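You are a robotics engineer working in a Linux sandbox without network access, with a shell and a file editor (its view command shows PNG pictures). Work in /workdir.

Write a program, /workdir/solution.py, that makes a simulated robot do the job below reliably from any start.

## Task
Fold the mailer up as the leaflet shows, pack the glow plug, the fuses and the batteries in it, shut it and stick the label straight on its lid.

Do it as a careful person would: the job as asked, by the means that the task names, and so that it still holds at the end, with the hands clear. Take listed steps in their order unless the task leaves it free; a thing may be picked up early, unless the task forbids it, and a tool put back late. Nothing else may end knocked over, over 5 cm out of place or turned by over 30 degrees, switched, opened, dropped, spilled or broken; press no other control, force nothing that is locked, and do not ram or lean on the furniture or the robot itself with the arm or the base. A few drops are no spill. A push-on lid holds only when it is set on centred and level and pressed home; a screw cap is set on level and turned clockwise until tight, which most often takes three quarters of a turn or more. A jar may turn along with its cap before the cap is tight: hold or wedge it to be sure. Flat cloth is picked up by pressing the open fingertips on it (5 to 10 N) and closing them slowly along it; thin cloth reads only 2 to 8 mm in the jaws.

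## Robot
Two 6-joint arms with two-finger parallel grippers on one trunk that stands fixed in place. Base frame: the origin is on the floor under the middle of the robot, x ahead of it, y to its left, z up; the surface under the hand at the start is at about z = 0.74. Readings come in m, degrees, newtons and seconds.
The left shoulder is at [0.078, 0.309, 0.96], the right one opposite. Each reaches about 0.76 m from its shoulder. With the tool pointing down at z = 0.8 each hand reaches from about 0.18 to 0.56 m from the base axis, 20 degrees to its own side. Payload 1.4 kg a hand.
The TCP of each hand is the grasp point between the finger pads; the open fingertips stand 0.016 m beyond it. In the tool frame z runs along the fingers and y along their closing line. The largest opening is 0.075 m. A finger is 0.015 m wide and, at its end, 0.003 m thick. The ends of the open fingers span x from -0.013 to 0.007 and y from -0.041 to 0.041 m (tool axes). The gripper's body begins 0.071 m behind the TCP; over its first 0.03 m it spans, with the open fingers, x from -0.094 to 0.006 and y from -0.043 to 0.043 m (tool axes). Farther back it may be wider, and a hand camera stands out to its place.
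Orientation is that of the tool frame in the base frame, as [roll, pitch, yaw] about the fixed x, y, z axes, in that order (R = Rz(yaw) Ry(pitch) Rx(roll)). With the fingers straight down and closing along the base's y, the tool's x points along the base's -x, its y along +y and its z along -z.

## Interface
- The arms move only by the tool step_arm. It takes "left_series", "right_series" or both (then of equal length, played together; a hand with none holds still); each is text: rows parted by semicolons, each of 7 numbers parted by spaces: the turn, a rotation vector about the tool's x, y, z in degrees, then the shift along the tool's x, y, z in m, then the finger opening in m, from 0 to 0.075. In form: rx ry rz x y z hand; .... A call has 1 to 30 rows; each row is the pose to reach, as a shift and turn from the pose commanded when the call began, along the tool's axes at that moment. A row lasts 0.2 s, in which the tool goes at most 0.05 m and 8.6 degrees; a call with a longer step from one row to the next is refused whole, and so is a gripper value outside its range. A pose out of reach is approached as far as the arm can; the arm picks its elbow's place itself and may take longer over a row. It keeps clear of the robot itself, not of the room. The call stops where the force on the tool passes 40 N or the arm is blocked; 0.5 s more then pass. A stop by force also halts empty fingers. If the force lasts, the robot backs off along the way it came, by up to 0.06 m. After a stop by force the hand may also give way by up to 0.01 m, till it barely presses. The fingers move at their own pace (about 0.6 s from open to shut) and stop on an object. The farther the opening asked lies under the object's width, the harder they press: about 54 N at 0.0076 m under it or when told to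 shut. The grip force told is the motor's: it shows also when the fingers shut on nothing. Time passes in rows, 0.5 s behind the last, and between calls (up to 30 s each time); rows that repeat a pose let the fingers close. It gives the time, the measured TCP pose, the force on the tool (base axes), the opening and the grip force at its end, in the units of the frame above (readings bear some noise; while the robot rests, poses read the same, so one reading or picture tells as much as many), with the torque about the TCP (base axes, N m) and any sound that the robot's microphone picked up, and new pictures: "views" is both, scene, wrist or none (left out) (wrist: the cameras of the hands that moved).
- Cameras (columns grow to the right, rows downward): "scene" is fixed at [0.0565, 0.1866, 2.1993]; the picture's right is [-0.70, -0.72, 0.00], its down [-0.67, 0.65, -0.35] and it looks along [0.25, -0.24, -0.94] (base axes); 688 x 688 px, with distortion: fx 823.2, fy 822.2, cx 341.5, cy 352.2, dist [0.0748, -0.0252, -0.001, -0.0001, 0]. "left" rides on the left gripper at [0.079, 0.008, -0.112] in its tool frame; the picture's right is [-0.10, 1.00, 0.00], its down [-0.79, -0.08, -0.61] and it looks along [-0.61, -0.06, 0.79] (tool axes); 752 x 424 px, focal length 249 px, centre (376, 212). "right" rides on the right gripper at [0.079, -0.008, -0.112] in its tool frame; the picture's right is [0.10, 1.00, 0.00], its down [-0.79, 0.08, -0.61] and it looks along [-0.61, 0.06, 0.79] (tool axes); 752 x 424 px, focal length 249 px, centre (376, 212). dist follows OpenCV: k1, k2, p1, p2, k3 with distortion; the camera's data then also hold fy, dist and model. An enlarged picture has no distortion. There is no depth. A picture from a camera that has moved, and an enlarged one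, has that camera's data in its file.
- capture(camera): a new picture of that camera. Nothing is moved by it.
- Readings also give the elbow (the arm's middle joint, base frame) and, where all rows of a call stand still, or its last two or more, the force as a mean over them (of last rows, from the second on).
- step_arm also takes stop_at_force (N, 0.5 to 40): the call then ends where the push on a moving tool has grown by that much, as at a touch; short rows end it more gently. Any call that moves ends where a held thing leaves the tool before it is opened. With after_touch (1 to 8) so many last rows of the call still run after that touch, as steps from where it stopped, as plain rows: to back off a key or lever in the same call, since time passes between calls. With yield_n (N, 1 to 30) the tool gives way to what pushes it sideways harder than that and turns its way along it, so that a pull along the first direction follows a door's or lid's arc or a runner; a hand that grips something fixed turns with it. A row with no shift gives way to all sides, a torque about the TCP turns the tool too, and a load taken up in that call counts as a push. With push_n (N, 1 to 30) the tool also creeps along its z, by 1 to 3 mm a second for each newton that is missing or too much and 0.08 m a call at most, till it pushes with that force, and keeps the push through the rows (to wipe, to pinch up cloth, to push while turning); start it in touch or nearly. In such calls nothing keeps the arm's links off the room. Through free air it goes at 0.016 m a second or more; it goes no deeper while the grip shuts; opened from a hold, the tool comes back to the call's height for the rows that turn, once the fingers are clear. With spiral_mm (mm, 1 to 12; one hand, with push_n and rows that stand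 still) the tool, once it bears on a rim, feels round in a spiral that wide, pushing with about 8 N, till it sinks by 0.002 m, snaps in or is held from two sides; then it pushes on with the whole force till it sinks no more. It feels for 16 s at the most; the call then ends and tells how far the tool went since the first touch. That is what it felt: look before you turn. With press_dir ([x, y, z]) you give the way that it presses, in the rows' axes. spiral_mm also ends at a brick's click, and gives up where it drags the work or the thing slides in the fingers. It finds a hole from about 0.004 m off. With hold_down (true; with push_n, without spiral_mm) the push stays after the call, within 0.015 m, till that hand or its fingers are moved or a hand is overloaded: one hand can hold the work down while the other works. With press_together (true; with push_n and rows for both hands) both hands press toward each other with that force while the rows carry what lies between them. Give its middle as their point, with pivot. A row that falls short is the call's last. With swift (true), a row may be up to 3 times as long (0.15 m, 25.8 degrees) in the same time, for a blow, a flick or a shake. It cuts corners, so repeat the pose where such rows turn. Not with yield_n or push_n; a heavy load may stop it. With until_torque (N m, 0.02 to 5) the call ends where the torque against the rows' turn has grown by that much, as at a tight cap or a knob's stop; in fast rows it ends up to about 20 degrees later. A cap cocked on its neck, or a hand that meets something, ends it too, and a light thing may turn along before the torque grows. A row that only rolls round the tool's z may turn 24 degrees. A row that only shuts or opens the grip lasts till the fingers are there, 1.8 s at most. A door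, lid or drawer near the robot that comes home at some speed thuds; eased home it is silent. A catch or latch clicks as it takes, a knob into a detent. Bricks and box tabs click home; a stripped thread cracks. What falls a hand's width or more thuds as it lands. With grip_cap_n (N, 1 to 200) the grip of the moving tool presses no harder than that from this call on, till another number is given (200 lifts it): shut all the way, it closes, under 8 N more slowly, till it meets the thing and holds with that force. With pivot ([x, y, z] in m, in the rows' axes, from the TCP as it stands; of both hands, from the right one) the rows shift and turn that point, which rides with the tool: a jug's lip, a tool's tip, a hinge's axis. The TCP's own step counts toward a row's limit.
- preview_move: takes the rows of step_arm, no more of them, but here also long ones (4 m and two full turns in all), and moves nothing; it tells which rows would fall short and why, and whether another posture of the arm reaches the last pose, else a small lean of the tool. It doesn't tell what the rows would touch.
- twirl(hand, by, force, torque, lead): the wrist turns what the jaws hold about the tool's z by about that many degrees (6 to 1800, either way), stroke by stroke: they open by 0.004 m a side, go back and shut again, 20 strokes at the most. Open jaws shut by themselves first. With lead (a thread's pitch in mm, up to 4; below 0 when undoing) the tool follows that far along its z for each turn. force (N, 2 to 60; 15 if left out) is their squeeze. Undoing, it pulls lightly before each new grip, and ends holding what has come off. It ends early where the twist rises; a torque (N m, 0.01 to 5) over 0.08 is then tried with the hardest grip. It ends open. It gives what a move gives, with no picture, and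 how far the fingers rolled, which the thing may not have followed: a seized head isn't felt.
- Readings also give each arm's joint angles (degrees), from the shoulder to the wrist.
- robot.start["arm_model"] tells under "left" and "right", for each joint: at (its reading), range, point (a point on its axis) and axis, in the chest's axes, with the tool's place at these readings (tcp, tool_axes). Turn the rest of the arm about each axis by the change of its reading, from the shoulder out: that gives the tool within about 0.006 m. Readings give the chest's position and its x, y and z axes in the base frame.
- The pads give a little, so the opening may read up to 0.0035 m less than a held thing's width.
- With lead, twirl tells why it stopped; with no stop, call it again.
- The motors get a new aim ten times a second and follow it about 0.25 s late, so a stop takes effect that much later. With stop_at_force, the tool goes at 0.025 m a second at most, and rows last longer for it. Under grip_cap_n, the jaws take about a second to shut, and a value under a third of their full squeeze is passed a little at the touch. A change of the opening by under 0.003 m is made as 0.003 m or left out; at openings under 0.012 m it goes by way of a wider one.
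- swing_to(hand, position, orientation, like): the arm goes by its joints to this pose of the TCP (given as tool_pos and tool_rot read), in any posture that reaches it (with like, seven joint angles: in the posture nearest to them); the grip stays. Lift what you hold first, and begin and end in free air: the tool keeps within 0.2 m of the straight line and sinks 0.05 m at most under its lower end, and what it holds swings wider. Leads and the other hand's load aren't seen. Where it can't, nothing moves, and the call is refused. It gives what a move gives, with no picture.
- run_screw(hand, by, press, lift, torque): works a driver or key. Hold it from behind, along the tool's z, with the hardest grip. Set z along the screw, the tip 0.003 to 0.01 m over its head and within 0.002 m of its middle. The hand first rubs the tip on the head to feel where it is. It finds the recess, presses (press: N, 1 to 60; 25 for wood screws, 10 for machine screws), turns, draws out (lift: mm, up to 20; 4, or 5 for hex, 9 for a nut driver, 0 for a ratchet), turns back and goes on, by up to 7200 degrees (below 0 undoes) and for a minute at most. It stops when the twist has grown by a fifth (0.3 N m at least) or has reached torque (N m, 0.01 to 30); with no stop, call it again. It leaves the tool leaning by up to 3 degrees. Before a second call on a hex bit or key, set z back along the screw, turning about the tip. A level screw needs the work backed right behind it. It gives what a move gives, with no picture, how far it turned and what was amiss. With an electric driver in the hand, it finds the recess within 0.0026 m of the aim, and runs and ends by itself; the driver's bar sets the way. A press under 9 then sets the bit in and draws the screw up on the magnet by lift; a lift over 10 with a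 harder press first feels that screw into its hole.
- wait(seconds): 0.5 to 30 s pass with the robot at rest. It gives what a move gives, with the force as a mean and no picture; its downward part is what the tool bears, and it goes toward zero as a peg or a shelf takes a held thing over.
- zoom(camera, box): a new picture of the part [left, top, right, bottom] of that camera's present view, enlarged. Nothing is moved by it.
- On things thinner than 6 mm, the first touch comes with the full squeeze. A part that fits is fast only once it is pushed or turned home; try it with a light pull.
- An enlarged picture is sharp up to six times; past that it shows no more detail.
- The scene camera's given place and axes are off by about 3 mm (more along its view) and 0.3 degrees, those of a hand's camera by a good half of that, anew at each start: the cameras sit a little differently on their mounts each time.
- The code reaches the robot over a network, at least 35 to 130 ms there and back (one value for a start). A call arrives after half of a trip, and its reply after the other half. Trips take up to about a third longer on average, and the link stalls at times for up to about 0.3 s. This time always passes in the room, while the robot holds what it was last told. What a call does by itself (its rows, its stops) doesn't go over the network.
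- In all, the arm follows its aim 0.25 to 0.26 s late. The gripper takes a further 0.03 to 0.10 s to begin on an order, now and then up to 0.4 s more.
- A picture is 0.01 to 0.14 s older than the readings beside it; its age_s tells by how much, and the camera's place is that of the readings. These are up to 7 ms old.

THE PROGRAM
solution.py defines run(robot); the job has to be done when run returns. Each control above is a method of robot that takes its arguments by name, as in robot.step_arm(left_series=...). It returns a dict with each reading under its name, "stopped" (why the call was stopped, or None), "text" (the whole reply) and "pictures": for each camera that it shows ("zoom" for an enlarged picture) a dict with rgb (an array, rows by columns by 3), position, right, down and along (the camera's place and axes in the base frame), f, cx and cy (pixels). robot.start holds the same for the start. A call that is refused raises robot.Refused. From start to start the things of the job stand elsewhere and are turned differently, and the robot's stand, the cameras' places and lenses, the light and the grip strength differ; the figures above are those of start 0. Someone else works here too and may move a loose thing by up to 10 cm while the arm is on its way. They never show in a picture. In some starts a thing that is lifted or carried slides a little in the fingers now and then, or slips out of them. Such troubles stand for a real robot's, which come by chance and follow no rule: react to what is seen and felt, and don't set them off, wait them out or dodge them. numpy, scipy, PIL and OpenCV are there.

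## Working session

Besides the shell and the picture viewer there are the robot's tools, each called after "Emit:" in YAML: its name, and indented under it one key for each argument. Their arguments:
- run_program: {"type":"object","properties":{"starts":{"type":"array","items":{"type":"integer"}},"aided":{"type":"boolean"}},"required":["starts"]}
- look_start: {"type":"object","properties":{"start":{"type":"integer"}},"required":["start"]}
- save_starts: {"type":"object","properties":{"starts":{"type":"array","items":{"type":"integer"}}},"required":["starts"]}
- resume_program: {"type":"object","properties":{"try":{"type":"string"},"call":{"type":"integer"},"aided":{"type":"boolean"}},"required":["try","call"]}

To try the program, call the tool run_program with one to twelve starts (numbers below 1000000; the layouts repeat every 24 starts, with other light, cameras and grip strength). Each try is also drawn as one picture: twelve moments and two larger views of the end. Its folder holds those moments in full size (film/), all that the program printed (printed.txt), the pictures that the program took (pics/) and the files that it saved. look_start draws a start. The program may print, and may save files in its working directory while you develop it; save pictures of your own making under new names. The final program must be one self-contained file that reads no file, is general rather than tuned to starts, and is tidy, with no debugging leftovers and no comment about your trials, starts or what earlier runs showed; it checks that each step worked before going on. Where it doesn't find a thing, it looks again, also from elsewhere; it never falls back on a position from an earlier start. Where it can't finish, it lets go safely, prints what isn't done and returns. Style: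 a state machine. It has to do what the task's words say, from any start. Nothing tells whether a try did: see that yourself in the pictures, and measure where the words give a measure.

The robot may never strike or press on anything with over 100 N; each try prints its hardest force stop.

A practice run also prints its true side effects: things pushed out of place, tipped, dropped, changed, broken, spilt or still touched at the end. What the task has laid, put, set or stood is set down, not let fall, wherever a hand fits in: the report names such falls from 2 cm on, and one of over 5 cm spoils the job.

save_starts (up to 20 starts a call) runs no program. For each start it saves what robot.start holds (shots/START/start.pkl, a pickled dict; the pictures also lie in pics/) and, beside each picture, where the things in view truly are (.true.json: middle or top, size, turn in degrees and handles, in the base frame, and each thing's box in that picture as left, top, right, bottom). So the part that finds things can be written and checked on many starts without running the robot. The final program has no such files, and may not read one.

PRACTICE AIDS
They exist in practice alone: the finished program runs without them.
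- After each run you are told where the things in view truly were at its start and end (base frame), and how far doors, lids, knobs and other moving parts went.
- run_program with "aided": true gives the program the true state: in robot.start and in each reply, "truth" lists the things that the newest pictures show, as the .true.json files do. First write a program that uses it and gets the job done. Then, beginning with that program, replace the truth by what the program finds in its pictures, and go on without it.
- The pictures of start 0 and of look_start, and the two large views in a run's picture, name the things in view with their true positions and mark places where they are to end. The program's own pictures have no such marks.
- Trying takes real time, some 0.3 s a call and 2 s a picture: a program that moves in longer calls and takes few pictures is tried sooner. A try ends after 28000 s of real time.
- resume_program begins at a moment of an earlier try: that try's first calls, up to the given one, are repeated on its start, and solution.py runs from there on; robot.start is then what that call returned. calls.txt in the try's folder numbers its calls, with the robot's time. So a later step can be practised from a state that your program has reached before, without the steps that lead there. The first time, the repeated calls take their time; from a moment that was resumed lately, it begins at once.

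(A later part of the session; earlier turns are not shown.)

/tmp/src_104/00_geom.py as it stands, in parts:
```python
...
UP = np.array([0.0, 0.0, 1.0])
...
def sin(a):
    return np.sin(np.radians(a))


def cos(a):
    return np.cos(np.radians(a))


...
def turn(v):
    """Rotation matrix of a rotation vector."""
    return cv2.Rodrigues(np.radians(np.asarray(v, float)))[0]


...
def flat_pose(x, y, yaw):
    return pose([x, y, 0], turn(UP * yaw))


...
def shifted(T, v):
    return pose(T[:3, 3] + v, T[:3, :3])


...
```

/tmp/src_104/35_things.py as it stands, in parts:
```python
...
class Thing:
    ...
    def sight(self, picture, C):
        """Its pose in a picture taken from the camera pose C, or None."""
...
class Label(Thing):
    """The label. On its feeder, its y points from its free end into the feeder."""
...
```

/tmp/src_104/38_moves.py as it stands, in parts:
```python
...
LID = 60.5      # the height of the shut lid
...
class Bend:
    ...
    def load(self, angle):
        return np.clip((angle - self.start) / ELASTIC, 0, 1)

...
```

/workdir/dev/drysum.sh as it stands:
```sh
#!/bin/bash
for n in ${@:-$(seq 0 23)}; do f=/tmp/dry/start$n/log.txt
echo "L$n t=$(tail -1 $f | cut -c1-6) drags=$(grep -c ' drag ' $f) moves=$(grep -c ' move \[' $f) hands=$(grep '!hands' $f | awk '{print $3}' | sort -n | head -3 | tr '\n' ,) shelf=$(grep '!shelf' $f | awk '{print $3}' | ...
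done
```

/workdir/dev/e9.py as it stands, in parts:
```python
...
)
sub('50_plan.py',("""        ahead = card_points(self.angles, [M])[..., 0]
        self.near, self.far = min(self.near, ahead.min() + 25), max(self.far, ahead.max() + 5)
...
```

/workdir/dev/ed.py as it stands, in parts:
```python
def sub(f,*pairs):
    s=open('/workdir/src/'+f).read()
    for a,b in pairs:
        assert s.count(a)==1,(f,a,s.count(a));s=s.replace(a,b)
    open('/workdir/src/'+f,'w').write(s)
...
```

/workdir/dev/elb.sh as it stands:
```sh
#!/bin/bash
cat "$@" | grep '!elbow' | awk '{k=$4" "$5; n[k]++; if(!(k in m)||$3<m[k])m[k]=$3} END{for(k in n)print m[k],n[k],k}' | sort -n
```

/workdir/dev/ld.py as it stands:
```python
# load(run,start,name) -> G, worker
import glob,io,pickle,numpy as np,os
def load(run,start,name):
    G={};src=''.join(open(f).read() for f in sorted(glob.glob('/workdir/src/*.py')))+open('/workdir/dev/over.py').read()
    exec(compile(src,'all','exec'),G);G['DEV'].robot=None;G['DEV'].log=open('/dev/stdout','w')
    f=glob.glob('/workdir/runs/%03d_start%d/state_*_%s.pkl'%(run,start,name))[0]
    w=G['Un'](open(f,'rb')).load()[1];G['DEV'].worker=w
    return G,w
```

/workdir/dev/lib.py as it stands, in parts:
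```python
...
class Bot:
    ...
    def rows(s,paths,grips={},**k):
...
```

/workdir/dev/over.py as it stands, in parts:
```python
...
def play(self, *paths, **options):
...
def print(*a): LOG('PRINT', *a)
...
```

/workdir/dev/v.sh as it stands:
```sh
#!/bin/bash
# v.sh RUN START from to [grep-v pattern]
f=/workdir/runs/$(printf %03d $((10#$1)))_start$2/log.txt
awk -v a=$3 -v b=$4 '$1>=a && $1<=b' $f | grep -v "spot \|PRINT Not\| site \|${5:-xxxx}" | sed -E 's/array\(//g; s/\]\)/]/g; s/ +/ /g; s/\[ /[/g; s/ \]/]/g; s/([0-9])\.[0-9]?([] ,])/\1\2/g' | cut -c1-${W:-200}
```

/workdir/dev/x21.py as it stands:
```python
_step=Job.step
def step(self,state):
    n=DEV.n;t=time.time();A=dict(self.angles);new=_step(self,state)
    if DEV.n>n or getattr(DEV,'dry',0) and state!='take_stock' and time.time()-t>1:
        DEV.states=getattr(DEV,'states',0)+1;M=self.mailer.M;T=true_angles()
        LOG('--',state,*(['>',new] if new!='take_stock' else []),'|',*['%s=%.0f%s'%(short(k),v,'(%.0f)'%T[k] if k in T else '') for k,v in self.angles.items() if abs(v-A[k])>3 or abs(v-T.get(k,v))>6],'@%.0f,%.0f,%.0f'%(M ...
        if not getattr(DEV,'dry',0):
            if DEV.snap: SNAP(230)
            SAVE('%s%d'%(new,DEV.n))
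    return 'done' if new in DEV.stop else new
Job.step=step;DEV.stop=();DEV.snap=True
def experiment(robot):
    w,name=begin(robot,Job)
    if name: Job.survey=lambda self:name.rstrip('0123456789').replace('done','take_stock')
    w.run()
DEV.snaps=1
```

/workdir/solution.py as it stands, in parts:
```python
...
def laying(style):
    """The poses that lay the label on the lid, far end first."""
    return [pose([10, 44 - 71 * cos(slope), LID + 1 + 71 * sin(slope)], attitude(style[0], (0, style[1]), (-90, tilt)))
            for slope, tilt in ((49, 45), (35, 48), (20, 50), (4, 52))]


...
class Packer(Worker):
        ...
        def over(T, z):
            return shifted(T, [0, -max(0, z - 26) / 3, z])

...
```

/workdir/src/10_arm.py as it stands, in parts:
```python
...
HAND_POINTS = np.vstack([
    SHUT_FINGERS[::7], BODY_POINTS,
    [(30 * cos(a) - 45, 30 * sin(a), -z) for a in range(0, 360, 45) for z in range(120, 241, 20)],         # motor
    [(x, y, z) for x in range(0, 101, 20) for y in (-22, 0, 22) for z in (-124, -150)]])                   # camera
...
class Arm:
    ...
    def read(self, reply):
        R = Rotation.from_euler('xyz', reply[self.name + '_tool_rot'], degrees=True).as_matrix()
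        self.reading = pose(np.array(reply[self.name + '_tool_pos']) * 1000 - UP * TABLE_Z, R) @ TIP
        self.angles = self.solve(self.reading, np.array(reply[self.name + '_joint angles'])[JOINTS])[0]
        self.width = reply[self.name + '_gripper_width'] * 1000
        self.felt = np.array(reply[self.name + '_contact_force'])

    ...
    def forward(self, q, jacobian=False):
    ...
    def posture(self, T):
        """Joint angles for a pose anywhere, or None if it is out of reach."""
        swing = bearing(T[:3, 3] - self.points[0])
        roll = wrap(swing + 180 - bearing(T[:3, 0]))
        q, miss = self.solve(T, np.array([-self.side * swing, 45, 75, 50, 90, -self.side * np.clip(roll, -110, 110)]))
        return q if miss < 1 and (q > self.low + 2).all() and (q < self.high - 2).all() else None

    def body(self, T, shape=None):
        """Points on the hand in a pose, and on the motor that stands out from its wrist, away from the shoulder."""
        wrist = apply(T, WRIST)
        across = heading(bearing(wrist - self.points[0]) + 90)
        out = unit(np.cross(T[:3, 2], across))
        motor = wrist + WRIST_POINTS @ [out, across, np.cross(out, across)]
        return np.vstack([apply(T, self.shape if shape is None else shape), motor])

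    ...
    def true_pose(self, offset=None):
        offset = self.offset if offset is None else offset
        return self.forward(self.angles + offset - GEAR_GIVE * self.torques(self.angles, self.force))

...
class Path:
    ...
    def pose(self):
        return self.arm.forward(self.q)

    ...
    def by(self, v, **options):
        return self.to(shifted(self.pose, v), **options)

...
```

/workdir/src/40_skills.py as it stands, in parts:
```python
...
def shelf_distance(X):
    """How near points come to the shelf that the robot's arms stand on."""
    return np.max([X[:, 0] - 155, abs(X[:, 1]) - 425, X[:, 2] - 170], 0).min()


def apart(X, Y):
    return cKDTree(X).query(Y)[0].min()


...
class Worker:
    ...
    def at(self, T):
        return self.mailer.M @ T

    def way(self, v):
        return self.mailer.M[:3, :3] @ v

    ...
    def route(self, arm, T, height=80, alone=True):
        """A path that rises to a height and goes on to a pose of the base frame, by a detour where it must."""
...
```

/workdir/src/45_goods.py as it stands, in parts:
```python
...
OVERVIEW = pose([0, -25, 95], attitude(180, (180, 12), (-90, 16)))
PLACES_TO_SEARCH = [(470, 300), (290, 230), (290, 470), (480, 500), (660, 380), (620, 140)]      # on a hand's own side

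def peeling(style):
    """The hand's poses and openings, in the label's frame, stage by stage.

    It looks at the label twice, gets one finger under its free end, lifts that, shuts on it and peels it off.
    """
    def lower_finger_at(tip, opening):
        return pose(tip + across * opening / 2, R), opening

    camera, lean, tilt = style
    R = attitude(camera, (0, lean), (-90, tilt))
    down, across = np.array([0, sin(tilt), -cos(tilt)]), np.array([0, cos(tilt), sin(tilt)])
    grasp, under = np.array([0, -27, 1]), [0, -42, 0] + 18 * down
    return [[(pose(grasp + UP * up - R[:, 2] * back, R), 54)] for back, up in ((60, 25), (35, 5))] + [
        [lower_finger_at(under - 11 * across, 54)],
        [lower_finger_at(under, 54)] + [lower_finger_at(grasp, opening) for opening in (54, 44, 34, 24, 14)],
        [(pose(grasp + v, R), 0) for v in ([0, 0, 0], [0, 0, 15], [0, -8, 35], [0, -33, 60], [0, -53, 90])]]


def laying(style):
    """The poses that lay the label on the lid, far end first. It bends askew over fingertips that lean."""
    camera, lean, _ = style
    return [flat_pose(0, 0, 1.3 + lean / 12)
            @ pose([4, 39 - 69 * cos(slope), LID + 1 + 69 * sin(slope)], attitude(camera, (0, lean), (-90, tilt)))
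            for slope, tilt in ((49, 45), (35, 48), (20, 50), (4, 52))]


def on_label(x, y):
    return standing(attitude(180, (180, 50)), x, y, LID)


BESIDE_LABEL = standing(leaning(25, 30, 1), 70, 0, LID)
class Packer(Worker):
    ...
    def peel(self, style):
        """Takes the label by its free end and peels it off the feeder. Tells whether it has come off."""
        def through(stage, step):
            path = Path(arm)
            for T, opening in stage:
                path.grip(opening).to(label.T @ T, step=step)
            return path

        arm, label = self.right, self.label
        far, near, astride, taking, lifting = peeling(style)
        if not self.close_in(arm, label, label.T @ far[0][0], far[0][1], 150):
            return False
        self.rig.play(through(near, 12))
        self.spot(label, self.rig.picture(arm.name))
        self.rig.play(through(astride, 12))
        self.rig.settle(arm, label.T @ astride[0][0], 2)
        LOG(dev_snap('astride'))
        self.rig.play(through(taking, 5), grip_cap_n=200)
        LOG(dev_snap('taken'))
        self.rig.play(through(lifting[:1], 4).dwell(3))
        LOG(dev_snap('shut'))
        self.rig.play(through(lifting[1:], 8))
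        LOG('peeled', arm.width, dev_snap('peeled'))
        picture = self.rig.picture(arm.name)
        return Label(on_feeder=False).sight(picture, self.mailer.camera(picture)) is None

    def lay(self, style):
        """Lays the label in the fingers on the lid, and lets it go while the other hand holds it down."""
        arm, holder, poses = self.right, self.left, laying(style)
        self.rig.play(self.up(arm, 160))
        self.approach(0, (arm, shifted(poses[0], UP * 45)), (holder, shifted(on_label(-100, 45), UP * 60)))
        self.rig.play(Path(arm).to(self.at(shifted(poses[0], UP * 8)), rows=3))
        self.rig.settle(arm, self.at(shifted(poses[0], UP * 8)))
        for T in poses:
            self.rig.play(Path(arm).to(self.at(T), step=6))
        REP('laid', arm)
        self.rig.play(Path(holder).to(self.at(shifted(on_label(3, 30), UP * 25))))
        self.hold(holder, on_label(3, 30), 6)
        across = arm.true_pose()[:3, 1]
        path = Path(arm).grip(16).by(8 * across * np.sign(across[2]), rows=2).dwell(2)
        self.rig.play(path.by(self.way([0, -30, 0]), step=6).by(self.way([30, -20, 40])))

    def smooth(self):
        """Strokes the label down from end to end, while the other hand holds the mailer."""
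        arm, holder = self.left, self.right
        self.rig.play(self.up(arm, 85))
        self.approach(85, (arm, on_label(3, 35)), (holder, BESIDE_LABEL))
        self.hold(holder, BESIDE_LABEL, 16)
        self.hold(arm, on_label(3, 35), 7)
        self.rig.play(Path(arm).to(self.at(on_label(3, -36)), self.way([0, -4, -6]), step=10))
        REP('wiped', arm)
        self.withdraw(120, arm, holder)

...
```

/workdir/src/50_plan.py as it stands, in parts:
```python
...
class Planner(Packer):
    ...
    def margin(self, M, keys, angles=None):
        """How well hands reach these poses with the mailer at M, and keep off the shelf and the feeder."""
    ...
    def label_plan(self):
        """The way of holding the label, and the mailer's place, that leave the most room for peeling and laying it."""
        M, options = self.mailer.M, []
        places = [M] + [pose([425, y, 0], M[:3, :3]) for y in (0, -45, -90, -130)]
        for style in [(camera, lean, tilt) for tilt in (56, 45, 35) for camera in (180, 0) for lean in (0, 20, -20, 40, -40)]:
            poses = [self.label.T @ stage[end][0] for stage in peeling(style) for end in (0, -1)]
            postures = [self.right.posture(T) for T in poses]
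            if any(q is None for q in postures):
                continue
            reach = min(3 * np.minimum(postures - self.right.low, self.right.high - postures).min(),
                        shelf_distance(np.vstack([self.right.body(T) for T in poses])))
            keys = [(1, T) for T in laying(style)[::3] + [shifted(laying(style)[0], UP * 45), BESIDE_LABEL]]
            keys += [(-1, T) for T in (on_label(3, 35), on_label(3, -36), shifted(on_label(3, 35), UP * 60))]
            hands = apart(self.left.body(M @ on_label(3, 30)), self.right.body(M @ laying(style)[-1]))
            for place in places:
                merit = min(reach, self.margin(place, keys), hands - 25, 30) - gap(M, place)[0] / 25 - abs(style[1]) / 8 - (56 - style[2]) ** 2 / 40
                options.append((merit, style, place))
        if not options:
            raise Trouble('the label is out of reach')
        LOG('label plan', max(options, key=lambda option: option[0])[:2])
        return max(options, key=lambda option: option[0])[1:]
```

View /workdir/dev/a.png

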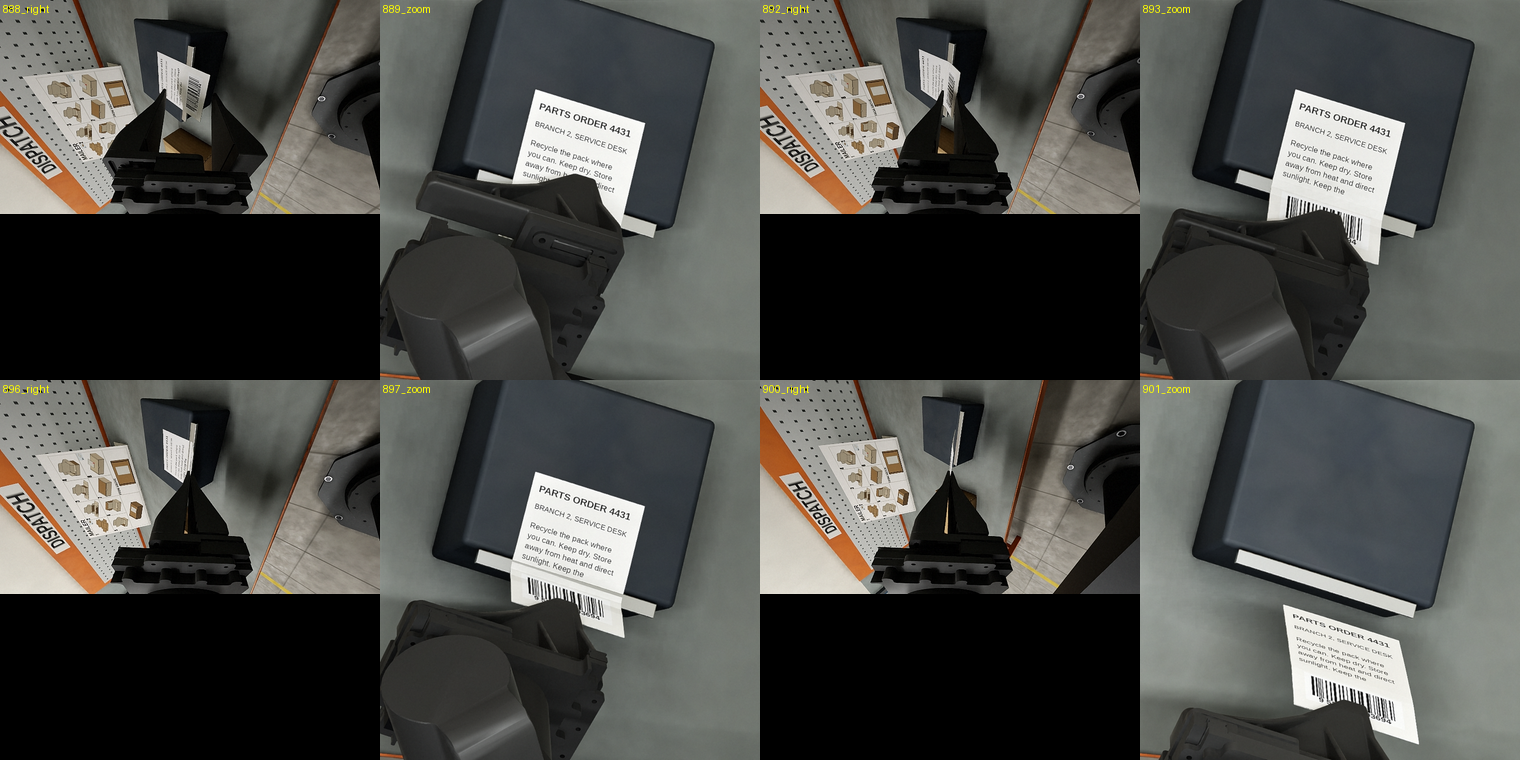

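```bash
cd /workdir; cat > /tmp/t.py <<'E'
import glob,io,pickle,numpy as np,os,re,builtins
G={};src=''.join(open(f).read() for f in sorted(glob.glob('/workdir/src/*.py')))+open('/workdir/dev/over.py').read()
exec(compile(src,'all','exec'),G);G['DEV'].robot=None;G['DEV'].log=open('/dev/stdout','w')
for f in sorted(glob.glob('/workdir/runs/*/state_*_done*.pkl')):
    log=open(os.path.dirname(f)+'/log.txt').read()
    m=re.findall(r'on lid \w+ \(array\((.*?)\), np.float64\((.*?)\)',log)
    if not m: continue
    try: s=G['Un'](open(f,'rb')).load()
    except Exception as e: continue
    tr=s[5]
    if 'label' not in tr: continue
    l,ma=tr['label'],tr['mailer']
    M=G['flat_pose'](ma['centre'][0]*1000,ma['centre'][1]*1000,ma['yaw'])
    print(f.split('/')[3],s[1].style,'est',m[-1][0],round(float(m[-1][1]),1),'true',G['apply'](G['inv'](M),np.array(l['centre'])*1000-[0,0,740]),l['yaw']-ma['yaw'])
E
python3 /tmp/t.py
```

```text
053_start44 (180, 0, 45) est [16.5,  4.7, 61.5] 1.2 true [14.6  3.4 59. ] 2.0
078_start76 (0, 20, 45) est [ 8.4,  5.2, 61.6] -2.5 true [12.9  4.5 60. ] -1.0
080_start81 (0, 20, 45) est [ 0.8,  7.4, 61.3] -3.6 true [ 8.5  7.6 60. ] -1.0
080_start82 (0, 0, 33) est [ 7.9,  6.4, 60.2] -2.4 true [13.2  4.5 59. ] -1.0
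080_start84 (180, 20, 45) est [ 7.6,  8.5, 62.5] -2.4 true [16.9  8.3 59. ] 0.0
083_start87 (0, 20, 45) est [ 7.7,  6.1, 59.3] -3.7 true [10.6  3.7 59. ] -1.0
083_start88 (0, 0, 45) est [ 7.9,  8.6, 60.2] -2.4 true [11.2  8.2 60. ] 1.0
083_start89 (180, 20, 45) est [ 4.8,  2.3, 60. ] -1.4 true [ 8.   0.4 59. ] 0.0
094_start100 (0, 20, 45) est [ 6.2,  3.7, 62.1] -2.1 true [15.9  3.3 59. ] 0.0
094_start95 (0, 20, 45) est [ 1. ,  7.7, 60.5] -3.5 true [ 7.3  5.6 59. ] -1.0
094_start96 (180, 0, 45) est [15.8,  6.1, 62.4] -1.6 true [23.7  4.7 59. ] 0.0
094_start97 (0, 20, 45) est [ 7.7,  9.6, 60.1] -3.9 true [10.7  7.4 59. ] -2.0
094_start98 (180, 20, 33) est [ 9.1,  5.4, 60.8] -3.5 true [13.7  5.  60. ] -1.0
094_start99 (0, 20, 45) est [ 3.6,  5.4, 61.3] -5.2 true [10.2  4.6 59. ] -3.0
104_start101 (180, 20, 45) est [16.1,  8.1, 59.9] -1.1 true [19.4  5.7 59. ] 1.0
104_start103 (0, 20, 45) est [ 8.1, 15.9, 60.2] 0.4 true [11.4 12.6 62. ] -1.0
104_start105 (0, 20, 45) est [ 1.7,  5.3, 62. ] -2.4 true [10.8  6.4 60. ] 0.0
104_start107 (180, 40, 45) est [ 7.6,  8.9, 60.7] -6.3 true [12.9  7.2 59. ] -5.0
104_start108 (180, 20, 45) est [12.4, 11.5, 61.6] -3.2 true [17.3 11.2 60. ] 0.0
107_start102 (0, 0, 45) est [12.7, -3. , 60. ] -1.0 true [ 8. -6. 59.] 2.0
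```

```bash
cd /workdir; cat > /tmp/e.py <<'E'
import sys; sys.path.insert(0,'/workdir/dev')
from ed import *
sub('45_goods.py',("flat_pose(0, 0, 1.3 + lean / 12)","flat_pose(0, 0, lean * abs(lean) / 400)"),("pose([4, 39 - 69 * cos(slope), LID + 1 + 69 * sin(slope)]","pose([0, 44 - 67 * cos(slope), LID + 1 + 67 * sin(slope)]"),
("on_label(3, -36)), self.way([0, -4, -6]), step=10))","on_label(3, -34)), self.way([0, -3, -6]), step=10))"),
("grasp, under = np.array([0, -27, 1]), [0, -42, 0] + 18 * down","grasp, under = np.array([0, -28, 1]), [0, -42, 0] + 17 * down"))
sub('50_plan.py',("on_label(3, -36)","on_label(3, -34)"))
E
python3 /tmp/e.py; python3 dev/mk.py x21.py 094@98:take_stock1028 080@82:take_stock986 104@107:take_stock1003; (nohup dev/dryall.sh > /tmp/dry.out 2>&1 &)
```

```text
094_start98 state_98_14358_take_stock1028.pkl
080_start82 state_82_13734_take_stock986.pkl
104_start107 state_107_13970_take_stock1003.pkl
```

Emit:
resume_program:
  try: "094_start98"
  call: 1028
  aided: true

```text
start 98: the program ran to its end; ended at 1529 s after 79 calls; force stops 0; side effects: none; picture: runs/108_start98/film.png
truly, at the start (base frame, m): mailer middle [0.394, -0.058, 0.741], turned 161.0 degrees; glow plug middle [0.403, 0.253, 0.749], turned 15.0 degrees; mailer inside top [0.393, -0.062, 0.743], turned 161.0 degrees; fuses middle [0.613, 0.18, 0.748], turned -26.0 degrees; batteries middle [0.492, 0.097, 0.748], turned 112.0 degrees; label middle [0.308, -0.466, 0.815], turned -89.0 degrees; mailer lid middle [0.338, -0.218, 0.741], turned to -0.0 degrees (shut 90.0, open 0.0); mailer left lid wing middle [0.435, -0.253, 0.741], turned to 0.0 degrees (shut 90.0, open 0.0); mailer back wall middle [0.366, -0.139, 0.741], turned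 to -0.0 degrees (shut 90.0, open 0.0); mailer tuck flap middle [0.311, -0.294, 0.741], turned to -0.0 degrees (shut 90.0, open 0.0); mailer left back ear middle [0.474, -0.176, 0.741], turned to 0.0 degrees (shut 90.0, open 0.0); mailer right lid wing middle [0.24, -0.185, 0.741], turned to 0.0 degrees (shut 90.0, open 0.0); mailer right back ear middle [0.258, -0.1, 0.741], turned to 0.0 degrees (shut 90.0, open 0.0); mailer left outer wall middle [0.51, -0.099, 0.741], turned to -0.0 degrees (shut 90.0, open 0.0); mailer left wall top middle [0.54, -0.11, 0.741], turned to 0.0 degrees (shut 90.0, open 0.0); label feeder middle [0.349, -0.465, 0.777], turned -89.0 degrees
truly, at the end (base frame, m): mailer middle [0.434, -0.083, 0.741], turned -92.0 degrees; label middle [0.429, -0.083, 0.799], turned -91.0 degrees; label feeder middle [0.349, -0.465, 0.777], turned -89.0 degrees; mailer right wall top middle [0.431, -0.174, 0.8], turned to 80.5 degrees (shut 90.0, open 0.0); mailer right front ear middle [0.4, -0.172, 0.769], turned to 89.5 degrees (shut 90.0, open 0.0); mailer left wall top middle [0.437, 0.007, 0.8], turned to 79.9 degrees (shut 90.0, open 0.0); mailer left front ear middle [0.405, 0.008, 0.769], turned to 89.5 degrees (shut 90.0, open 0.0); mailer right outer wall middle [0.431, -0.177, 0.771], turned to 89.6 degrees (shut 90.0, open 0.0); mailer right inner wall middle [0.431, -0.17, 0.772], turned to 98.7 degrees (shut 90.0, open 0.0); mailer left outer wall middle [0.437, 0.01, 0.771], turned to 89.6 degrees (shut 90.0, open 0.0); mailer right lid wing middle [0.432, -0.161, 0.776], turned to 101.3 degrees (shut 90.0, open 0.0); mailer left inner wall middle [0.437, 0.003, 0.772], turned to 99.3 degrees (shut 90.0, open 0.0); mailer left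 lid wing middle [0.437, -0.005, 0.776], turned to 98.6 degrees (shut 90.0, open 0.0); mailer front wall middle [0.378, -0.082, 0.77], turned to 89.5 degrees (shut 90.0, open 0.0); mailer tuck flap middle [0.381, -0.082, 0.769], turned to 88.0 degrees (shut 90.0, open 0.0); mailer lid middle [0.435, -0.083, 0.797], turned to 91.5 degrees (shut 90.0, open 0.0)
truly, parts that move: mailer lid turns from 90 (shut) to 0 (open) degrees: -0 at the start, -0 to 91.5 on the way, 91.5 at the end; mailer left lid wing turns from 90 (shut) to 0 (open) degrees: 0 at the start, 0 to 98.8 on the way, 98.6 at the end; mailer back wall turns from 90 (shut) to 0 (open) degrees: -0 at the start, -0 to 91 on the way, 90.9 at the end; mailer tuck flap turns from 90 (shut) to 0 (open) degrees: -0 at the start, -0 to 114.6 on the way, 88 at the end; mailer left back ear turns from 90 (shut) to 0 (open) degrees: 0 at the start, 0 to 89.5 on the way, 89.5 at the end; mailer right lid wing turns from 90 (shut) to 0 (open) degrees: 0 at the start, 0 to 101.5 on the way, 101.3 at the end; mailer right back ear turns from 90 (shut) to 0 (open) degrees: 0 at the start, 0 to 0 on the way, 0 at the end; mailer left outer wall turns from 90 (shut) to 0 (open) degrees: -0 at the start, -0 to 89.6 on the way, 89.6 at the end
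```

Emit:
resume_program:
  try: "080_start82"
  call: 986
  aided: true

```text
start 82: the program ran to its end; ended at 1516 s after 115 calls; force stops 2, the hardest at 40 N; side effects: none; picture: runs/109_start82/film.png
truly, at the start (base frame, m): mailer middle [0.536, 0.057, 0.741], turned 133.0 degrees; glow plug middle [0.309, 0.243, 0.749], turned 146.0 degrees; fuses middle [0.671, 0.287, 0.748], turned 74.0 degrees; batteries middle [0.519, 0.287, 0.748], turned 74.0 degrees; label middle [0.327, -0.368, 0.815], turned -99.0 degrees; mailer tuck flap middle [0.353, -0.113, 0.741], turned to -0.0 degrees (shut 90.0, open 0.0); mailer lid middle [0.412, -0.058, 0.741], turned to -0.0 degrees (shut 90.0, open 0.0); mailer right lid wing middle [0.341, 0.016, 0.741], turned to 0.0 degrees (shut 90.0, open 0.0); mailer left lid wing middle [0.482, -0.134, 0.741], turned to 0.0 degrees (shut 90.0, open 0.0); mailer right inner wall middle [0.408, 0.194, 0.741], turned to 0.0 degrees (shut 90.0, open 0.0); mailer back wall middle [0.473, -0.001, 0.741], turned to -0.0 degrees (shut 90.0, open 0.0); mailer right back ear middle [0.396, 0.084, 0.741], turned to 0.0 degrees (shut 90.0, open 0.0); mailer right wall top middle [0.43, 0.17, 0.741], turned to 0.0 degrees (shut 90.0, open 0.0); mailer right outer wall middle [0.452, 0.147, 0.741], turned to -0.0 degrees (shut 90.0, open 0.0); mailer left back ear middle [0.553, -0.084, 0.741], turned to 0.0 degrees (shut 90.0, open 0.0); mailer right front ear middle [0.519, 0.199, 0.741], turned to -0.0 degrees (shut 90.0, open 0.0)
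truly, at the end (base frame, m): mailer middle [0.439, -0.036, 0.741], turned -90.0 degrees; label middle [0.443, -0.04, 0.799], turned -89.0 degrees; label feeder middle [0.368, -0.375, 0.777], turned -99.0 degrees; mailer right wall top middle [0.439, -0.126, 0.8], turned to 79.9 degrees (shut 90.0, open 0.0); mailer right front ear middle [0.407, -0.126, 0.769], turned to 89.5 degrees (shut 90.0, open 0.0); mailer left wall top middle [0.44, 0.054, 0.8], turned to 81.4 degrees (shut 90.0, open 0.0); mailer left front ear middle [0.408, 0.054, 0.769], turned to 89.5 degrees (shut 90.0, open 0.0); mailer right outer wall middle [0.439, -0.129, 0.771], turned to 89.6 degrees (shut 90.0, open 0.0); mailer right inner wall middle [0.439, -0.122, 0.772], turned to 99.2 degrees (shut 90.0, open 0.0); mailer right lid wing middle [0.44, -0.118, 0.776], turned to 89.0 degrees (shut 90.0, open 0.0); mailer left outer wall middle [0.44, 0.058, 0.771], turned to 89.6 degrees (shut 90.0, open 0.0); mailer left inner wall middle [0.44, 0.051, 0.772], turned to 97.9 degrees (shut 90.0, open 0.0); mailer left lid wing middle [0.44, 0.046, 0.776], turned to 89.2 degrees (shut 90.0, open 0.0); mailer front wall middle [0.383, -0.036, 0.77], turned to 89.5 degrees (shut 90.0, open 0.0); mailer tuck flap middle [0.386, -0.036, 0.769], turned to 88.1 degrees (shut 90.0, open 0.0); mailer lid middle [0.44, -0.036, 0.797], turned to 91.5 degrees (shut 90.0, open 0.0)
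truly, parts that move: mailer tuck flap turns from 90 (shut) to 0 (open) degrees: -0 at the start, -0 to 123.6 on the way, 88.1 at the end; mailer lid turns from 90 (shut) to 0 (open) degrees: -0 at the start, -9.4 to 91.5 on the way, 91.5 at the end; mailer right lid wing turns from 90 (shut) to 0 (open) degrees: 0 at the start, 0 to 155.1 on the way, 89 at the end; mailer left lid wing turns from 90 (shut) to 0 (open) degrees: 0 at the start, 0 to 155.3 on the way, 89.2 at the end; mailer right inner wall turns from 90 (shut) to 0 (open) degrees: 0 at the start, -1.2 to 108.7 on the way, 99.2 at the end; mailer back wall turns from 90 (shut) to 0 (open) degrees: -0 at the start, -0.1 to 134.1 on the way, 90.9 at the end; mailer right back ear turns from 90 (shut) to 0 (open) degrees: 0 at the start, 0 to 146.2 on the way, 89.5 at the end; mailer right wall top turns from 90 (shut) to 0 (open) degrees: 0 at the start, -0.1 to 98.3 on the way, 79.9 at the end
```

```bash
cd /workdir; for r in "108 98" "109 82"; do W=150 dev/v.sh $r 0 9999 | grep -v "see\|hold "; done
```

```text
1436 resumed (98, 14358) take_stock1028
1436 label plan (np.float64(3.0415328745452594), (180, 20, 35))
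1459 ('astride', [-1, -19, -5], 54, ([308, -466, 815], -89, 0))
1464 ('taken', [3, -21, 6], 13.700000000000001, ([311, -466, 825], -89, 0))
1467 ('shut', [4 , -22, 5], 0, ([313, -466, 826], -88, 0))
1472 peeled 0 ('peeled', [1, -80, 92], 0, ([240, -469, 888], -87, 58))
1472 -- peel_label | Rto=88(80) Lto=88(80) Lin=92(99) @428,-90,-92 @434,-86,-91 t0 c1061
1493 laid r [2 -26 61] aim [0 -22 66] F [0 0 3] | fr=89 ba=91 li=92 fl=88 RF=90 Rou=90 Rto=80 Rin=99 Rwi=101 Lto=80 Lwi=99 @433,-84,-91 t0
1501 -- lay_label | Rto=88(80) Rin=92(99) Lto=88(80) Lin=92(99) @429,-90,-93 @433,-84,-91 t0 c1084
1518 wiped l [5 -58 55] aim [3 -34 65] F [2 3 5] | fr=89 li=92 fl=88 RF=90 Rou=90 Rto=80 Rin=99 Rwi=101 Lto=80 Lin=99 Lwi=99 @433,-84,-91 t0
1522 on lid left ([-0, -2 , 59], np.float64(-2.394142564421805))
1522 -- smooth_label | Rto=88(80) Rin=92(99) Lto=88(80) Lin=92(99) @430,-90,-92 @434,-83,-92 t0 c1102
1528 -- finish > done | Rto=88(80) Rin=92(99) Lto=88(80) Lin=92(99) @433,-90,-92 @434,-83,-92 t0 c1107
1376 resumed (82, 13734) take_stock986
1376 label plan (np.float64(1.1777818148261172), (180, 20, 35))
1376 move [416 -6] -89 -> [425 -45] -89.8
1382 tracks ('right', [0, 0], [416, -6], [425, -45], 3, -141, 22)
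1385 RESYNC right 1 [-1 -1 1]
1395 landed ([-4, -3, -3], [-2, -1, 12])
1397 hauling lag [4] r [41 6 60] aim [38 8 62] F [-5 0 9] | fr=89 ba=91 li=92 fl=88 RF=90 Rou=90 Rto=80 Rin=99 Rwi=89 Lto=81 Lwi=89 @436,-38,-89 t0
1397 hauled [428 -42 -90] @436,-38,-89 t0
1401 -- move_mailer | li=93(92) Rto=88(80) Rin=92(99) Lto=88(81) Lwi=96(89) @431,-49,-91 @436,-38,-89 t0 c1007
1401 label plan (np.float64(2.742930132901142), (180, 20, 35))
1413 !shelf 3 row 0
1415 !shelf -11 row 2
1419 !shelf -5 row 0
1427 ('astride', [-1 , -19, -6], 54.300000000000004, ([327, -368, 815], -99, 0))
1432 ('taken', [3, -23, 3], 13.799999999999999, ([328, -368, 822], -99, 7))
1435 ('shut', [4, -20 , 6], 0, ([332, -369, 826], -99, 0))
1435 !shelf 2 row 10
1440 peeled 0 ('peeled', [1, -81, 91], 0, ([257, -356, 884], -100, 58))
1440 -- peel_label | Rto=88(80) Rin=92(99) Lto=88(81) Lwi=96(89) @431,-49,-91 @436,-38,-89 t0 c1042
1444 STOPPED stopped in row 8 (right hand): the force on the tool passed its limit at 40 N (the readings are from after the stop); the commanded pose 
1444 TROUBLE lay_label stopped in row 8 (right hand): the force on the tool passed its limit at 40 N (the readings are from after the stop); the comma
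1444 -- lay_label > recover | Rto=88(80) Rin=92(99) Lto=88(81) Lwi=96(89) @431,-49,-91 @436,-38,-89 t0 c1045
1453 RESYNC left 1 [-10 3 6]
1455 RESYNC right 1 [-7 5 -0]
1457 -- recover | li=83 fl=78 Rto=88(80) Rin=92(99) Lto=88(81) Lwi=96(89) @437,-46,-90 @436,-38,-89 t0 c1057
1481 laid r [1 -21 67] aim [0 -22 66] F [0 -0 4] | fr=89 ba=91 li=92 fl=88 RF=90 Rou=90 Rto=80 Rin=99 Rwi=89 LB=90 Lto=81 @436,-37,-89 t0
1486 !hands 23 row 1/12
1489 -- lay_label | li=89(91) fl=85(88) Rto=88(80) Rin=92(99) Lto=88(81) Lwi=96(89) @434,-45,-90 @436,-37,-89 t0 c1079
1505 wiped l [4 -57 58] aim [3 -34 65] F [1 2 5] | fr=89 li=92 fl=88 RF=90 RB=90 Rou=90 Rto=80 Rin=99 Rwi=89 LF=90 Lwi=89 @436,-37,-89 t0
1509 on lid left ([0, 6, 60], np.float64(-0.9066704358316129))
1509 -- smooth_label | Rto=88(80) Rin=92(99) Lto=88(81) Lwi=95(89) @433,-42,-91 @439,-36,-90 t0 c1096
1515 -- finish > done | Rto=88(80) Rin=92(99) Lto=88(81) Lwi=95(89) @436,-42,-91 @439,-36,-90 t0 c1101
```

```bash
cd /workdir; cat /tmp/dry.out | tail -3; dev/drysum.sh 2>/dev/null; cat > /tmp/t.py <<'E'
import sys,glob,json; sys.path.insert(0,'/workdir/dev')
from ld import load
import numpy as np, builtins
G,w=load(109,82,'take_stock1041')
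globals().update(G); print=builtins.print
r=w.right
print(r.low,r.high,r.offset)
p=w.route(r,w.at(shifted(laying(w.style)[0],UP*45)),80,False)
for row in p.rows[:12]:
    T=r.forward(row[0]); X=r.body(T); print(T[:3,3],row[0],round(shelf_distance(X)), X[X[:,0].argmin()])
G,w2=load(109,82,'recover1044'); print(w2.right.true_pose()[:3,3],w2.right.angles)
E
python3 /tmp/t.py
```

```text
Traceback (most recent call last):
  File "/tmp/t.py", line 4, in <module>
    G,w=load(109,82,'take_stock1041')
        ~~~~^^^^^^^^^^^^^^^^^^^^^^^^^
  File "/workdir/dev/ld.py", line 6, in load
    f=glob.glob('/workdir/runs/%03d_start%d/state_*_%s.pkl'%(run,start,name))[0]
      ~~~~~~~~~~~~~~~~~~~~~~~~~~~~~~~~~~~~~~~~~~~~~~~~~~~~~~~~~~~~~~~~~~~~~~~^^^
IndexError: list index out of range
```

```bash
cd /workdir; ls runs/109_start82/state*; ps aux | grep dry | head -3; ls -la --time-style=full-iso /tmp/dry/*/log.txt | head -5; sed -i 's/take_stock1041/take_stock1042/; s/recover1044/recover1045/' /tmp/t.py; python3 /tmp/t.py
```

```text
[-148.  -88.   34.  -88.    2. -118.] [173. 118. 175.  88. 178. 118.] [-1.7  1.1 -1.1  4.6  0.2 -0.8]
[ 226.9 -363.9  168.2] [-68.4 -20.4 146.9  53.3  50.3  26.4] 19 [  60.5 -458.   323.1]
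[ 244.6 -362.9  157.9] [-59.5 -17.9 146.1  47.2  54.1  34. ] 18 [  92. -461.  324.]
[ 266.4 -358.8  148.8] [-50.7 -15.4 145.2  41.2  57.8  41.6] 29 [ 124.5 -457.2  324. ]
[ 291.6 -350.2  141.2] [-41.8 -12.9 144.3  35.2  61.5  49.2] 46 [ 156.8 -446.4  323.1]
[ 319.  -335.9  135.4] [-32.9 -10.3 143.5  29.1  65.3  56.8] 74 [ 187.4 -428.9  321.3]
[ 347.3 -315.   131.5] [-24.   -7.8 142.6  23.1  69.   64.5] 92 [ 215.  -404.9  318.5]
[ 374.7 -286.7  129.8] [-15.1  -5.3 141.7  17.1  72.7  72.1] 110 [ 238.5 -375.1  314.6]
[ 399.4 -250.9  130.5] [ -6.3  -2.8 140.9  11.1  76.5  79.7] 122 [ 256.6 -340.3  309.9]
[ 419.1 -208.1  133.6] [  2.6  -0.2 140.    5.   80.2  87.3] 125 [ 268.6 -301.5  304.3]
[ 432.1 -159.   139.1] [ 11.5   2.3 139.1  -1.   83.9  94.9] 128 [ 273.8 -260.   298.1]
[ 436.5 -105.2  147. ] [ 20.4   4.8 138.3  -7.   87.7 102.5] 121 [ 271.5 -216.8  291.4]
[431.1 -48.7 157.1] [ 29.3   7.3 137.4 -13.1  91.4 110.1] 114 [ 261.6 -173.4  284.4]
[ 314.3 -335.7  134.5] [-32.  -10.8 144.1  26.1  64.3  55.4]
```

```bash
cd /workdir; ls /tmp/dry | head -3; wc -c /tmp/dry.out; cat > /tmp/e.py <<'E'
import sys; sys.path.insert(0,'/workdir/dev')
from ed import *
sub('45_goods.py',("for back, up in ((60, 25), (35, 5))]","for back, up in ((40, 42), (28, 9))]"),
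("[0, 0, 15], [0, -8, 35], [0, -33, 60], [0, -53, 90])]]","[0, 0, 15], [0, -8, 35], [0, -30, 62], [0, -42, 100])]]"),
("""        return Label(on_feeder=False).sight(picture, self.mailer.camera(picture)) is None
""","""        if Label(on_feeder=False).sight(picture, self.mailer.camera(picture)) is not None:
            return False
        arm.shape = np.vstack([HAND_POINTS, LABEL_POINTS])
        return True
"""),
("""        self.rig.play(path.by(self.way([0, -30, 0]), step=6).by(self.way([30, -20, 40])))
""","""        self.rig.play(path.by(self.way([0, -30, 0]), step=6).by(self.way([30, -20, 40])))
        arm.shape = HAND_POINTS
"""),
("PLACES_TO_SEARCH =","LABEL_POINTS = np.array([(x, 0, z) for x in (-35, 0, 35) for z in (35, 65)])      # on the label in the fingers\nPLACES_TO_SEARCH ="))
sub('50_plan.py',("shelf_distance(np.vstack([self.right.body(T) for T in poses])))","shelf_distance(np.vstack([self.right.body(T, HAND_POINTS * [1, 1.35, 1]) for T in poses])))"))
E
python3 /tmp/e.py; cat > /tmp/t.py <<'E'
import sys,glob,json; sys.path.insert(0,'/workdir/dev')
from ld import load
import numpy as np, builtins
G,w=load(109,82,'take_stock1007')
globals().update(G); print=builtins.print
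r=w.right; r.offset=np.zeros(6)
for n in (2,10,6,11):
    truth={t['name']:t for f in glob.glob('/workdir/shots/%d/pics/*.true.json'%n) for t in json.load(open(f))['things']}
    t=truth['label'];L=pose(np.array(t['centre'])*1000-UP*740,turn(UP*t['yaw']));w.label.T=L
    for tilt in (45,35,28):
        out=[]
        for camera in (180,0):
            for lean in (0,20,-20,40,-40):
                style=(camera,lean,tilt)
                poses=[L@s[e][0] for s in peeling(style) for e in (0,-1)]
                qs=[r.posture(T) for T in poses]
                if any(q is None for q in qs): continue
                keys = [(1, T) for T in laying(style)[::3] + [shifted(laying(style)[0], UP * 45), BESIDE_LABEL]]
                hands = apart(w.left.body(w.mailer.M @ on_label(3, 30)), r.body(w.mailer.M @ laying(style)[-1]))
                out.append('%d/%d: j%.0f s%.0f m%.0f h%.0f e%.0f'%(camera,lean,3*np.minimum(qs-r.low,r.high-qs).min(),shelf_distance(np.vstack([r.body(T,HAND_POINTS*[1,1.35,1]) for T in poses])),w.margin(w.mailer.M,keys),hands-25,max(q[2] for q in qs)))
        print(n,tilt,' | '.join(out))
E
python3 /tmp/t.py
```

```text
2 45 180/0: j76 s-4 m-100 h21 e150 | 180/20: j75 s-3 m24 h22 e126 | 180/-20: j17 s-7 m-100 h16 e169 | 180/40: j6 s46 m49 h19 e101
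2 35 180/0: j91 s13 m-100 h21 e145 | 180/20: j71 s13 m24 h22 e124 | 180/-20: j37 s2 m-100 h16 e163 | 180/40: j9 s46 m49 h19 e100
2 28 180/0: j103 s27 m-100 h21 e141 | 180/20: j66 s27 m24 h22 e121 | 180/-20: j52 s9 m-100 h16 e158 | 180/40: j8 s46 m49 h19 e99 | 180/-40: j17 s6 m-100 h1 e169 | 0/-40: j16 s11 m-100 h-19 e170
10 45 180/20: j43 s-1 m24 h22 e161 | 180/40: j89 s3 m49 h19 e139 | 0/-20: j13 s4 m72 h3 e171 | 0/-40: j69 s11 m-100 h-19 e152
10 35 180/0: j24 s6 m-100 h21 e167 | 180/20: j62 s14 m24 h22 e154 | 180/-20: j12 s5 m-100 h16 e171 | 180/40: j82 s13 m49 h19 e136 | 0/0: j13 s17 m46 h14 e171 | 0/-20: j36 s26 m72 h3 e163 | 0/-40: j83 s28 m-100 h-19 e147
10 28 180/0: j44 s14 m-100 h21 e160 | 180/20: j77 s24 m24 h22 e149 | 180/-20: j34 s17 m-100 h16 e164 | 180/40: j74 s16 m49 h19 e133 | 0/0: j35 s27 m46 h14 e163 | 0/20: j15 s24 m45 h22 e161 | 0/-20: j53 s33 m72 h3 e157 | 0/-40: j94 s30 m-100 h-19 e144
6 45 180/0: j18 s33 m-100 h21 e169 | 180/20: j13 s25 m24 h22 e171 | 180/40: j46 s22 m0 h19 e160 | 0/0: j56 s44 m32 h14 e156 | 0/20: j17 s34 m32 h22 e169 | 0/-20: j113 s48 m32 h3 e137 | 0/40: j10 s26 m0 h21 e172 | 0/-40: j65 s63 m-100 h-19 e112
6 35 180/0: j26 s55 m-100 h21 e159 | 180/20: j43 s49 m24 h22 e161 | 180/40: j67 s40 m0 h19 e153 | 0/0: j81 s63 m32 h14 e148 | 0/20: j48 s59 m32 h22 e159 | 0/-20: j122 s71 m32 h3 e131 | 0/40: j39 s49 m0 h21 e162 | 0/-40: j56 s86 m-100 h-19 e109
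6 28 180/0: j28 s60 m-100 h21 e152 | 180/20: j63 s63 m24 h22 e154 | 180/40: j82 s56 m0 h19 e148 | 0/0: j99 s70 m32 h14 e142 | 0/20: j68 s66 m32 h22 e152 | 0/-20: j106 s80 m32 h3 e126 | 0/40: j59 s65 m0 h21 e155 | 0/-40: j48 s95 m-100 h-19 e106
11 45 180/0: j16 s31 m-100 h21 e170 | 180/20: j38 s23 m24 h22 e162 | 180/-20: j13 s41 m-100 h16 e165 | 180/40: j86 s41 m49 h19 e146 | 0/0: j32 s44 m46 h14 e164 | 0/20: j15 s33 m45 h22 e170 | 0/-20: j76 s45 m72 h3 e150 | 0/-40: j92 s64 m-100 h-19 e128
11 35 180/0: j48 s49 m-100 h21 e159 | 180/20: j64 s43 m24 h22 e154 | 180/-20: j19 s56 m-100 h16 e155 | 180/40: j104 s51 m49 h19 e140 | 0/0: j61 s62 m46 h14 e155 | 0/20: j47 s57 m45 h22 e159 | 0/-20: j98 s68 m72 h3 e142 | 0/40: j11 s45 m52 h21 e155 | 0/-40: j100 s87 m-100 h-19 e123
11 28 180/0: j70 s54 m-100 h21 e152 | 180/20: j83 s55 m24 h22 e147 | 180/-20: j23 s68 m-100 h16 e148 | 180/40: j118 s62 m49 h19 e136 | 0/0: j82 s70 m46 h14 e148 | 0/20: j69 s63 m45 h22 e152 | 0/-20: j115 s81 m72 h3 e137 | 0/40: j16 s61 m52 h21 e148 | 0/-40: j87 s97 m-100 h-19 e120
```

```bash
cd /workdir; sed -i "s#open('/dev/stdout','w')#__import__('sys').stdout#" dev/ld.py; pgrep -f dry.py | wc -l; dev/drysum.sh; cat /tmp/dry/start*/log.txt | grep '!route' | awk '{print $NF}' | sort | uniq -c | sort -rn | head -20; dev/elb.sh /tmp/dry/start*/log.txt
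```

```text
0
L0 t=764.6  drags=3 moves=10 hands=16, shelf= 
L1 t=725.0  drags=2 moves=8 hands=10,15,19, shelf= 
L2 t=750.6  drags=3 moves=9 hands=12,23, shelf= 
L3 t=704.8  drags=1 moves=7 hands=11,12,17, shelf= 
L4 t=697.8  drags=3 moves=5 hands=20,23, shelf= 
L5 t=722.8  drags=3 moves=8 hands=18,24, shelf= 
L6 t=712.4  drags=2 moves=7 hands=5,9,13, shelf= 
L7 t=719.6  drags=2 moves=8 hands=3,13,20, shelf= 
L8 t=715.6  drags=2 moves=8 hands=13,18,24, shelf=9,9, 
L9 t=722.6  drags=2 moves=8 hands=13,23, shelf= 
L10 t=739.6  drags=3 moves=9 hands=13,14,20, shelf=4,7, 
L11 t=742.6  drags=3 moves=9 hands=16,17,18, shelf= 
L12 t=735.6  drags=3 moves=8 hands= shelf= 
L13 t=771.8  drags=4 moves=10 hands=11,20, shelf= 
L14 t=699.0  drags=2 moves=6 hands=22, shelf= 
L15 t=733.8  drags=2 moves=9 hands=21, shelf= 
L16 t=695.6  drags=1 moves=7 hands=23, shelf= 
L17 t=654.6  drags=1 moves=4 hands=18, shelf= 
L18 t=725.4  drags=3 moves=7 hands=5,17,24, shelf= 
L19 t=706.4  drags=2 moves=7 hands=17, shelf= 
L20 t=772.4  drags=3 moves=11 hands=20, shelf= 
L21 t=679.8  drags=2 moves=5 hands=13, shelf= 
L22 t=734.2  drags=3 moves=8 hands=2,18,18, shelf= 
L23 t=706.2  drags=3 moves=5 hands=7,18,24, shelf= 
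     15 step/step/move_mailer/steer/reach_for/approach/go/route
     12 step/step/raise_walls/make/fold/touch/approach/go/route
      8 step/step/raise_walls/make/check/review/park/go/route
      1 step/step/set_carton_in/set_in/approach/go/route
```

```bash
cd /workdir; grep '!route' /tmp/dry/start*/log.txt | sed 's#/tmp/dry/start##; s#/log.txt:##; s#step/step/##; s#/approach/go/route##; s/\.[0-9]//g; s/  */ /g' | awk '$5<14' | cut -c1-130 | head -30; for n in 6 7 18 22 23 1; do grep -A3 -E '!hands ([0-9]|10) ' /tmp/dry/start$n/log.txt | cut -c1-110 | head -4; done
```

```text
192.6    !hands 9 row 0/2
193.6    !hands 17 row 0/8
201.4 -- raise_walls | fr=76 @419,114,-2 c136
201.4 move [418.8 114.4] -1.7 -> [420.  60.] -90.0
696.4    !hands 3 row 1/11
699.2 -- lay_label | @424,-5,-90 c491
716.2 -- smooth_label | @424,-5,-90 c500
719.6 -- finish > done | @424,-5,-90 c502
702.0    !hands 5 row 1/12
705.0 -- lay_label | @424,-5,-90 c497
722.0 -- smooth_label | @424,-5,-90 c506
725.4 -- finish > done | @424,-5,-90 c508
711.8    !hands 2 row 5/12
714.8 -- lay_label | @425,-125,-90 c503
730.8 -- smooth_label | @425,-125,-90 c512
734.2 -- finish > done | @425,-125,-90 c514
683.0    !hands 7 row 1/11
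685.8 -- lay_label | @424,-5,-90 c483
702.8 -- smooth_label | @424,-5,-90 c492
706.2 -- finish > done | @424,-5,-90 c494
701.6    !hands 10 row 1/12
704.6 -- lay_label | @424,-5,-90 c494
721.6 -- smooth_label | @424,-5,-90 c503
725.0 -- finish > done | @424,-5,-90 c505
```

```bash
cd /workdir; grep '!route' /tmp/dry/start*/log.txt | sed 's#/tmp/dry/start##; s#/log.txt:# #; s#step/step/##; s#/approach/go/route##; s/\.[0-9]//g; s/  */ /g' | sort -k5 -n | cut -c1-130 | head -14; for n in 7 18 22 23 1; do grep "label plan" /tmp/dry/start$n/log.txt | tail -1;  done; grep -c '!hands' /tmp/dry/start6/log.txt; grep -B2 -A2 '!hands 5 ' /tmp/dry/start6/log.txt | cut -c1-150
```

```text
2 227 !route left 8 22 [300. 377. 190.] [365 79 80. ] raise_walls/make/fold/touch
16 139 !route left 12 22 [300. 422. 190.] [377 126. 80. ] raise_walls/make/fold/touch
17 131 !route left 12 22 [300. 401 190. ] [378. 105 80. ] raise_walls/make/fold/touch
16 166 !route left 13 22 [300. 422. 190.] [403. 51 90. ] move_mailer/steer/reach_for
18 202 !route left 13 22 [300. 382 190. ] [367 88 80. ] raise_walls/make/fold/touch
21 150 !route left 13 22 [300. 423 190. ] [380 127 80. ] raise_walls/make/fold/touch
21 177 !route left 14 22 [300. 423 190. ] [405 52 90. ] move_mailer/steer/reach_for
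7 173 !route left 14 22 [300. 382 190. ] [372 88 80. ] raise_walls/make/fold/touch
10 201 !route left 15 22 [300. 381 190. ] [372 86 80. ] raise_walls/make/fold/touch
15 186 !route left 15 22 [300. 382 190. ] [372 89 80. ] raise_walls/make/fold/touch
15 212 !route left 15 22 [300. 382 190. ] [391 13 90. ] move_mailer/steer/reach_for
18 228 !route left 15 22 [300. 382 190. ] [387 12 90. ] move_mailer/steer/reach_for
2 248 !route left 15 22 [365 79 90. ] [300. 377. 190.] raise_walls/make/check/review/park/go/route
20 233 !route left 15 22 [300. 380 190. ] [369 85 80. ] raise_walls/make/fold/touch
665.0 label plan (np.float64(19.386336336167666), (0, 20, 56))
669.8 label plan (np.float64(19.386336336167666), (0, 20, 56))
679.2 label plan (np.float64(20.250602662587234), (180, 0, 56))
651.4 label plan (np.float64(19.386336336167624), (0, 20, 56))
670.4 label plan (np.float64(16.361336336167604), (0, 20, 45))
6
674.2 peeled 3 ('peeled', array([  0., -81.,  91.]), 3, None)
674.2 -- peel_label | @424,-5,-90 c469
689.2    !hands 5 row 4/11
692.0 -- lay_label | @424,-5,-90 c482
709.0 -- smooth_label | @424,-5,-90 c491
```

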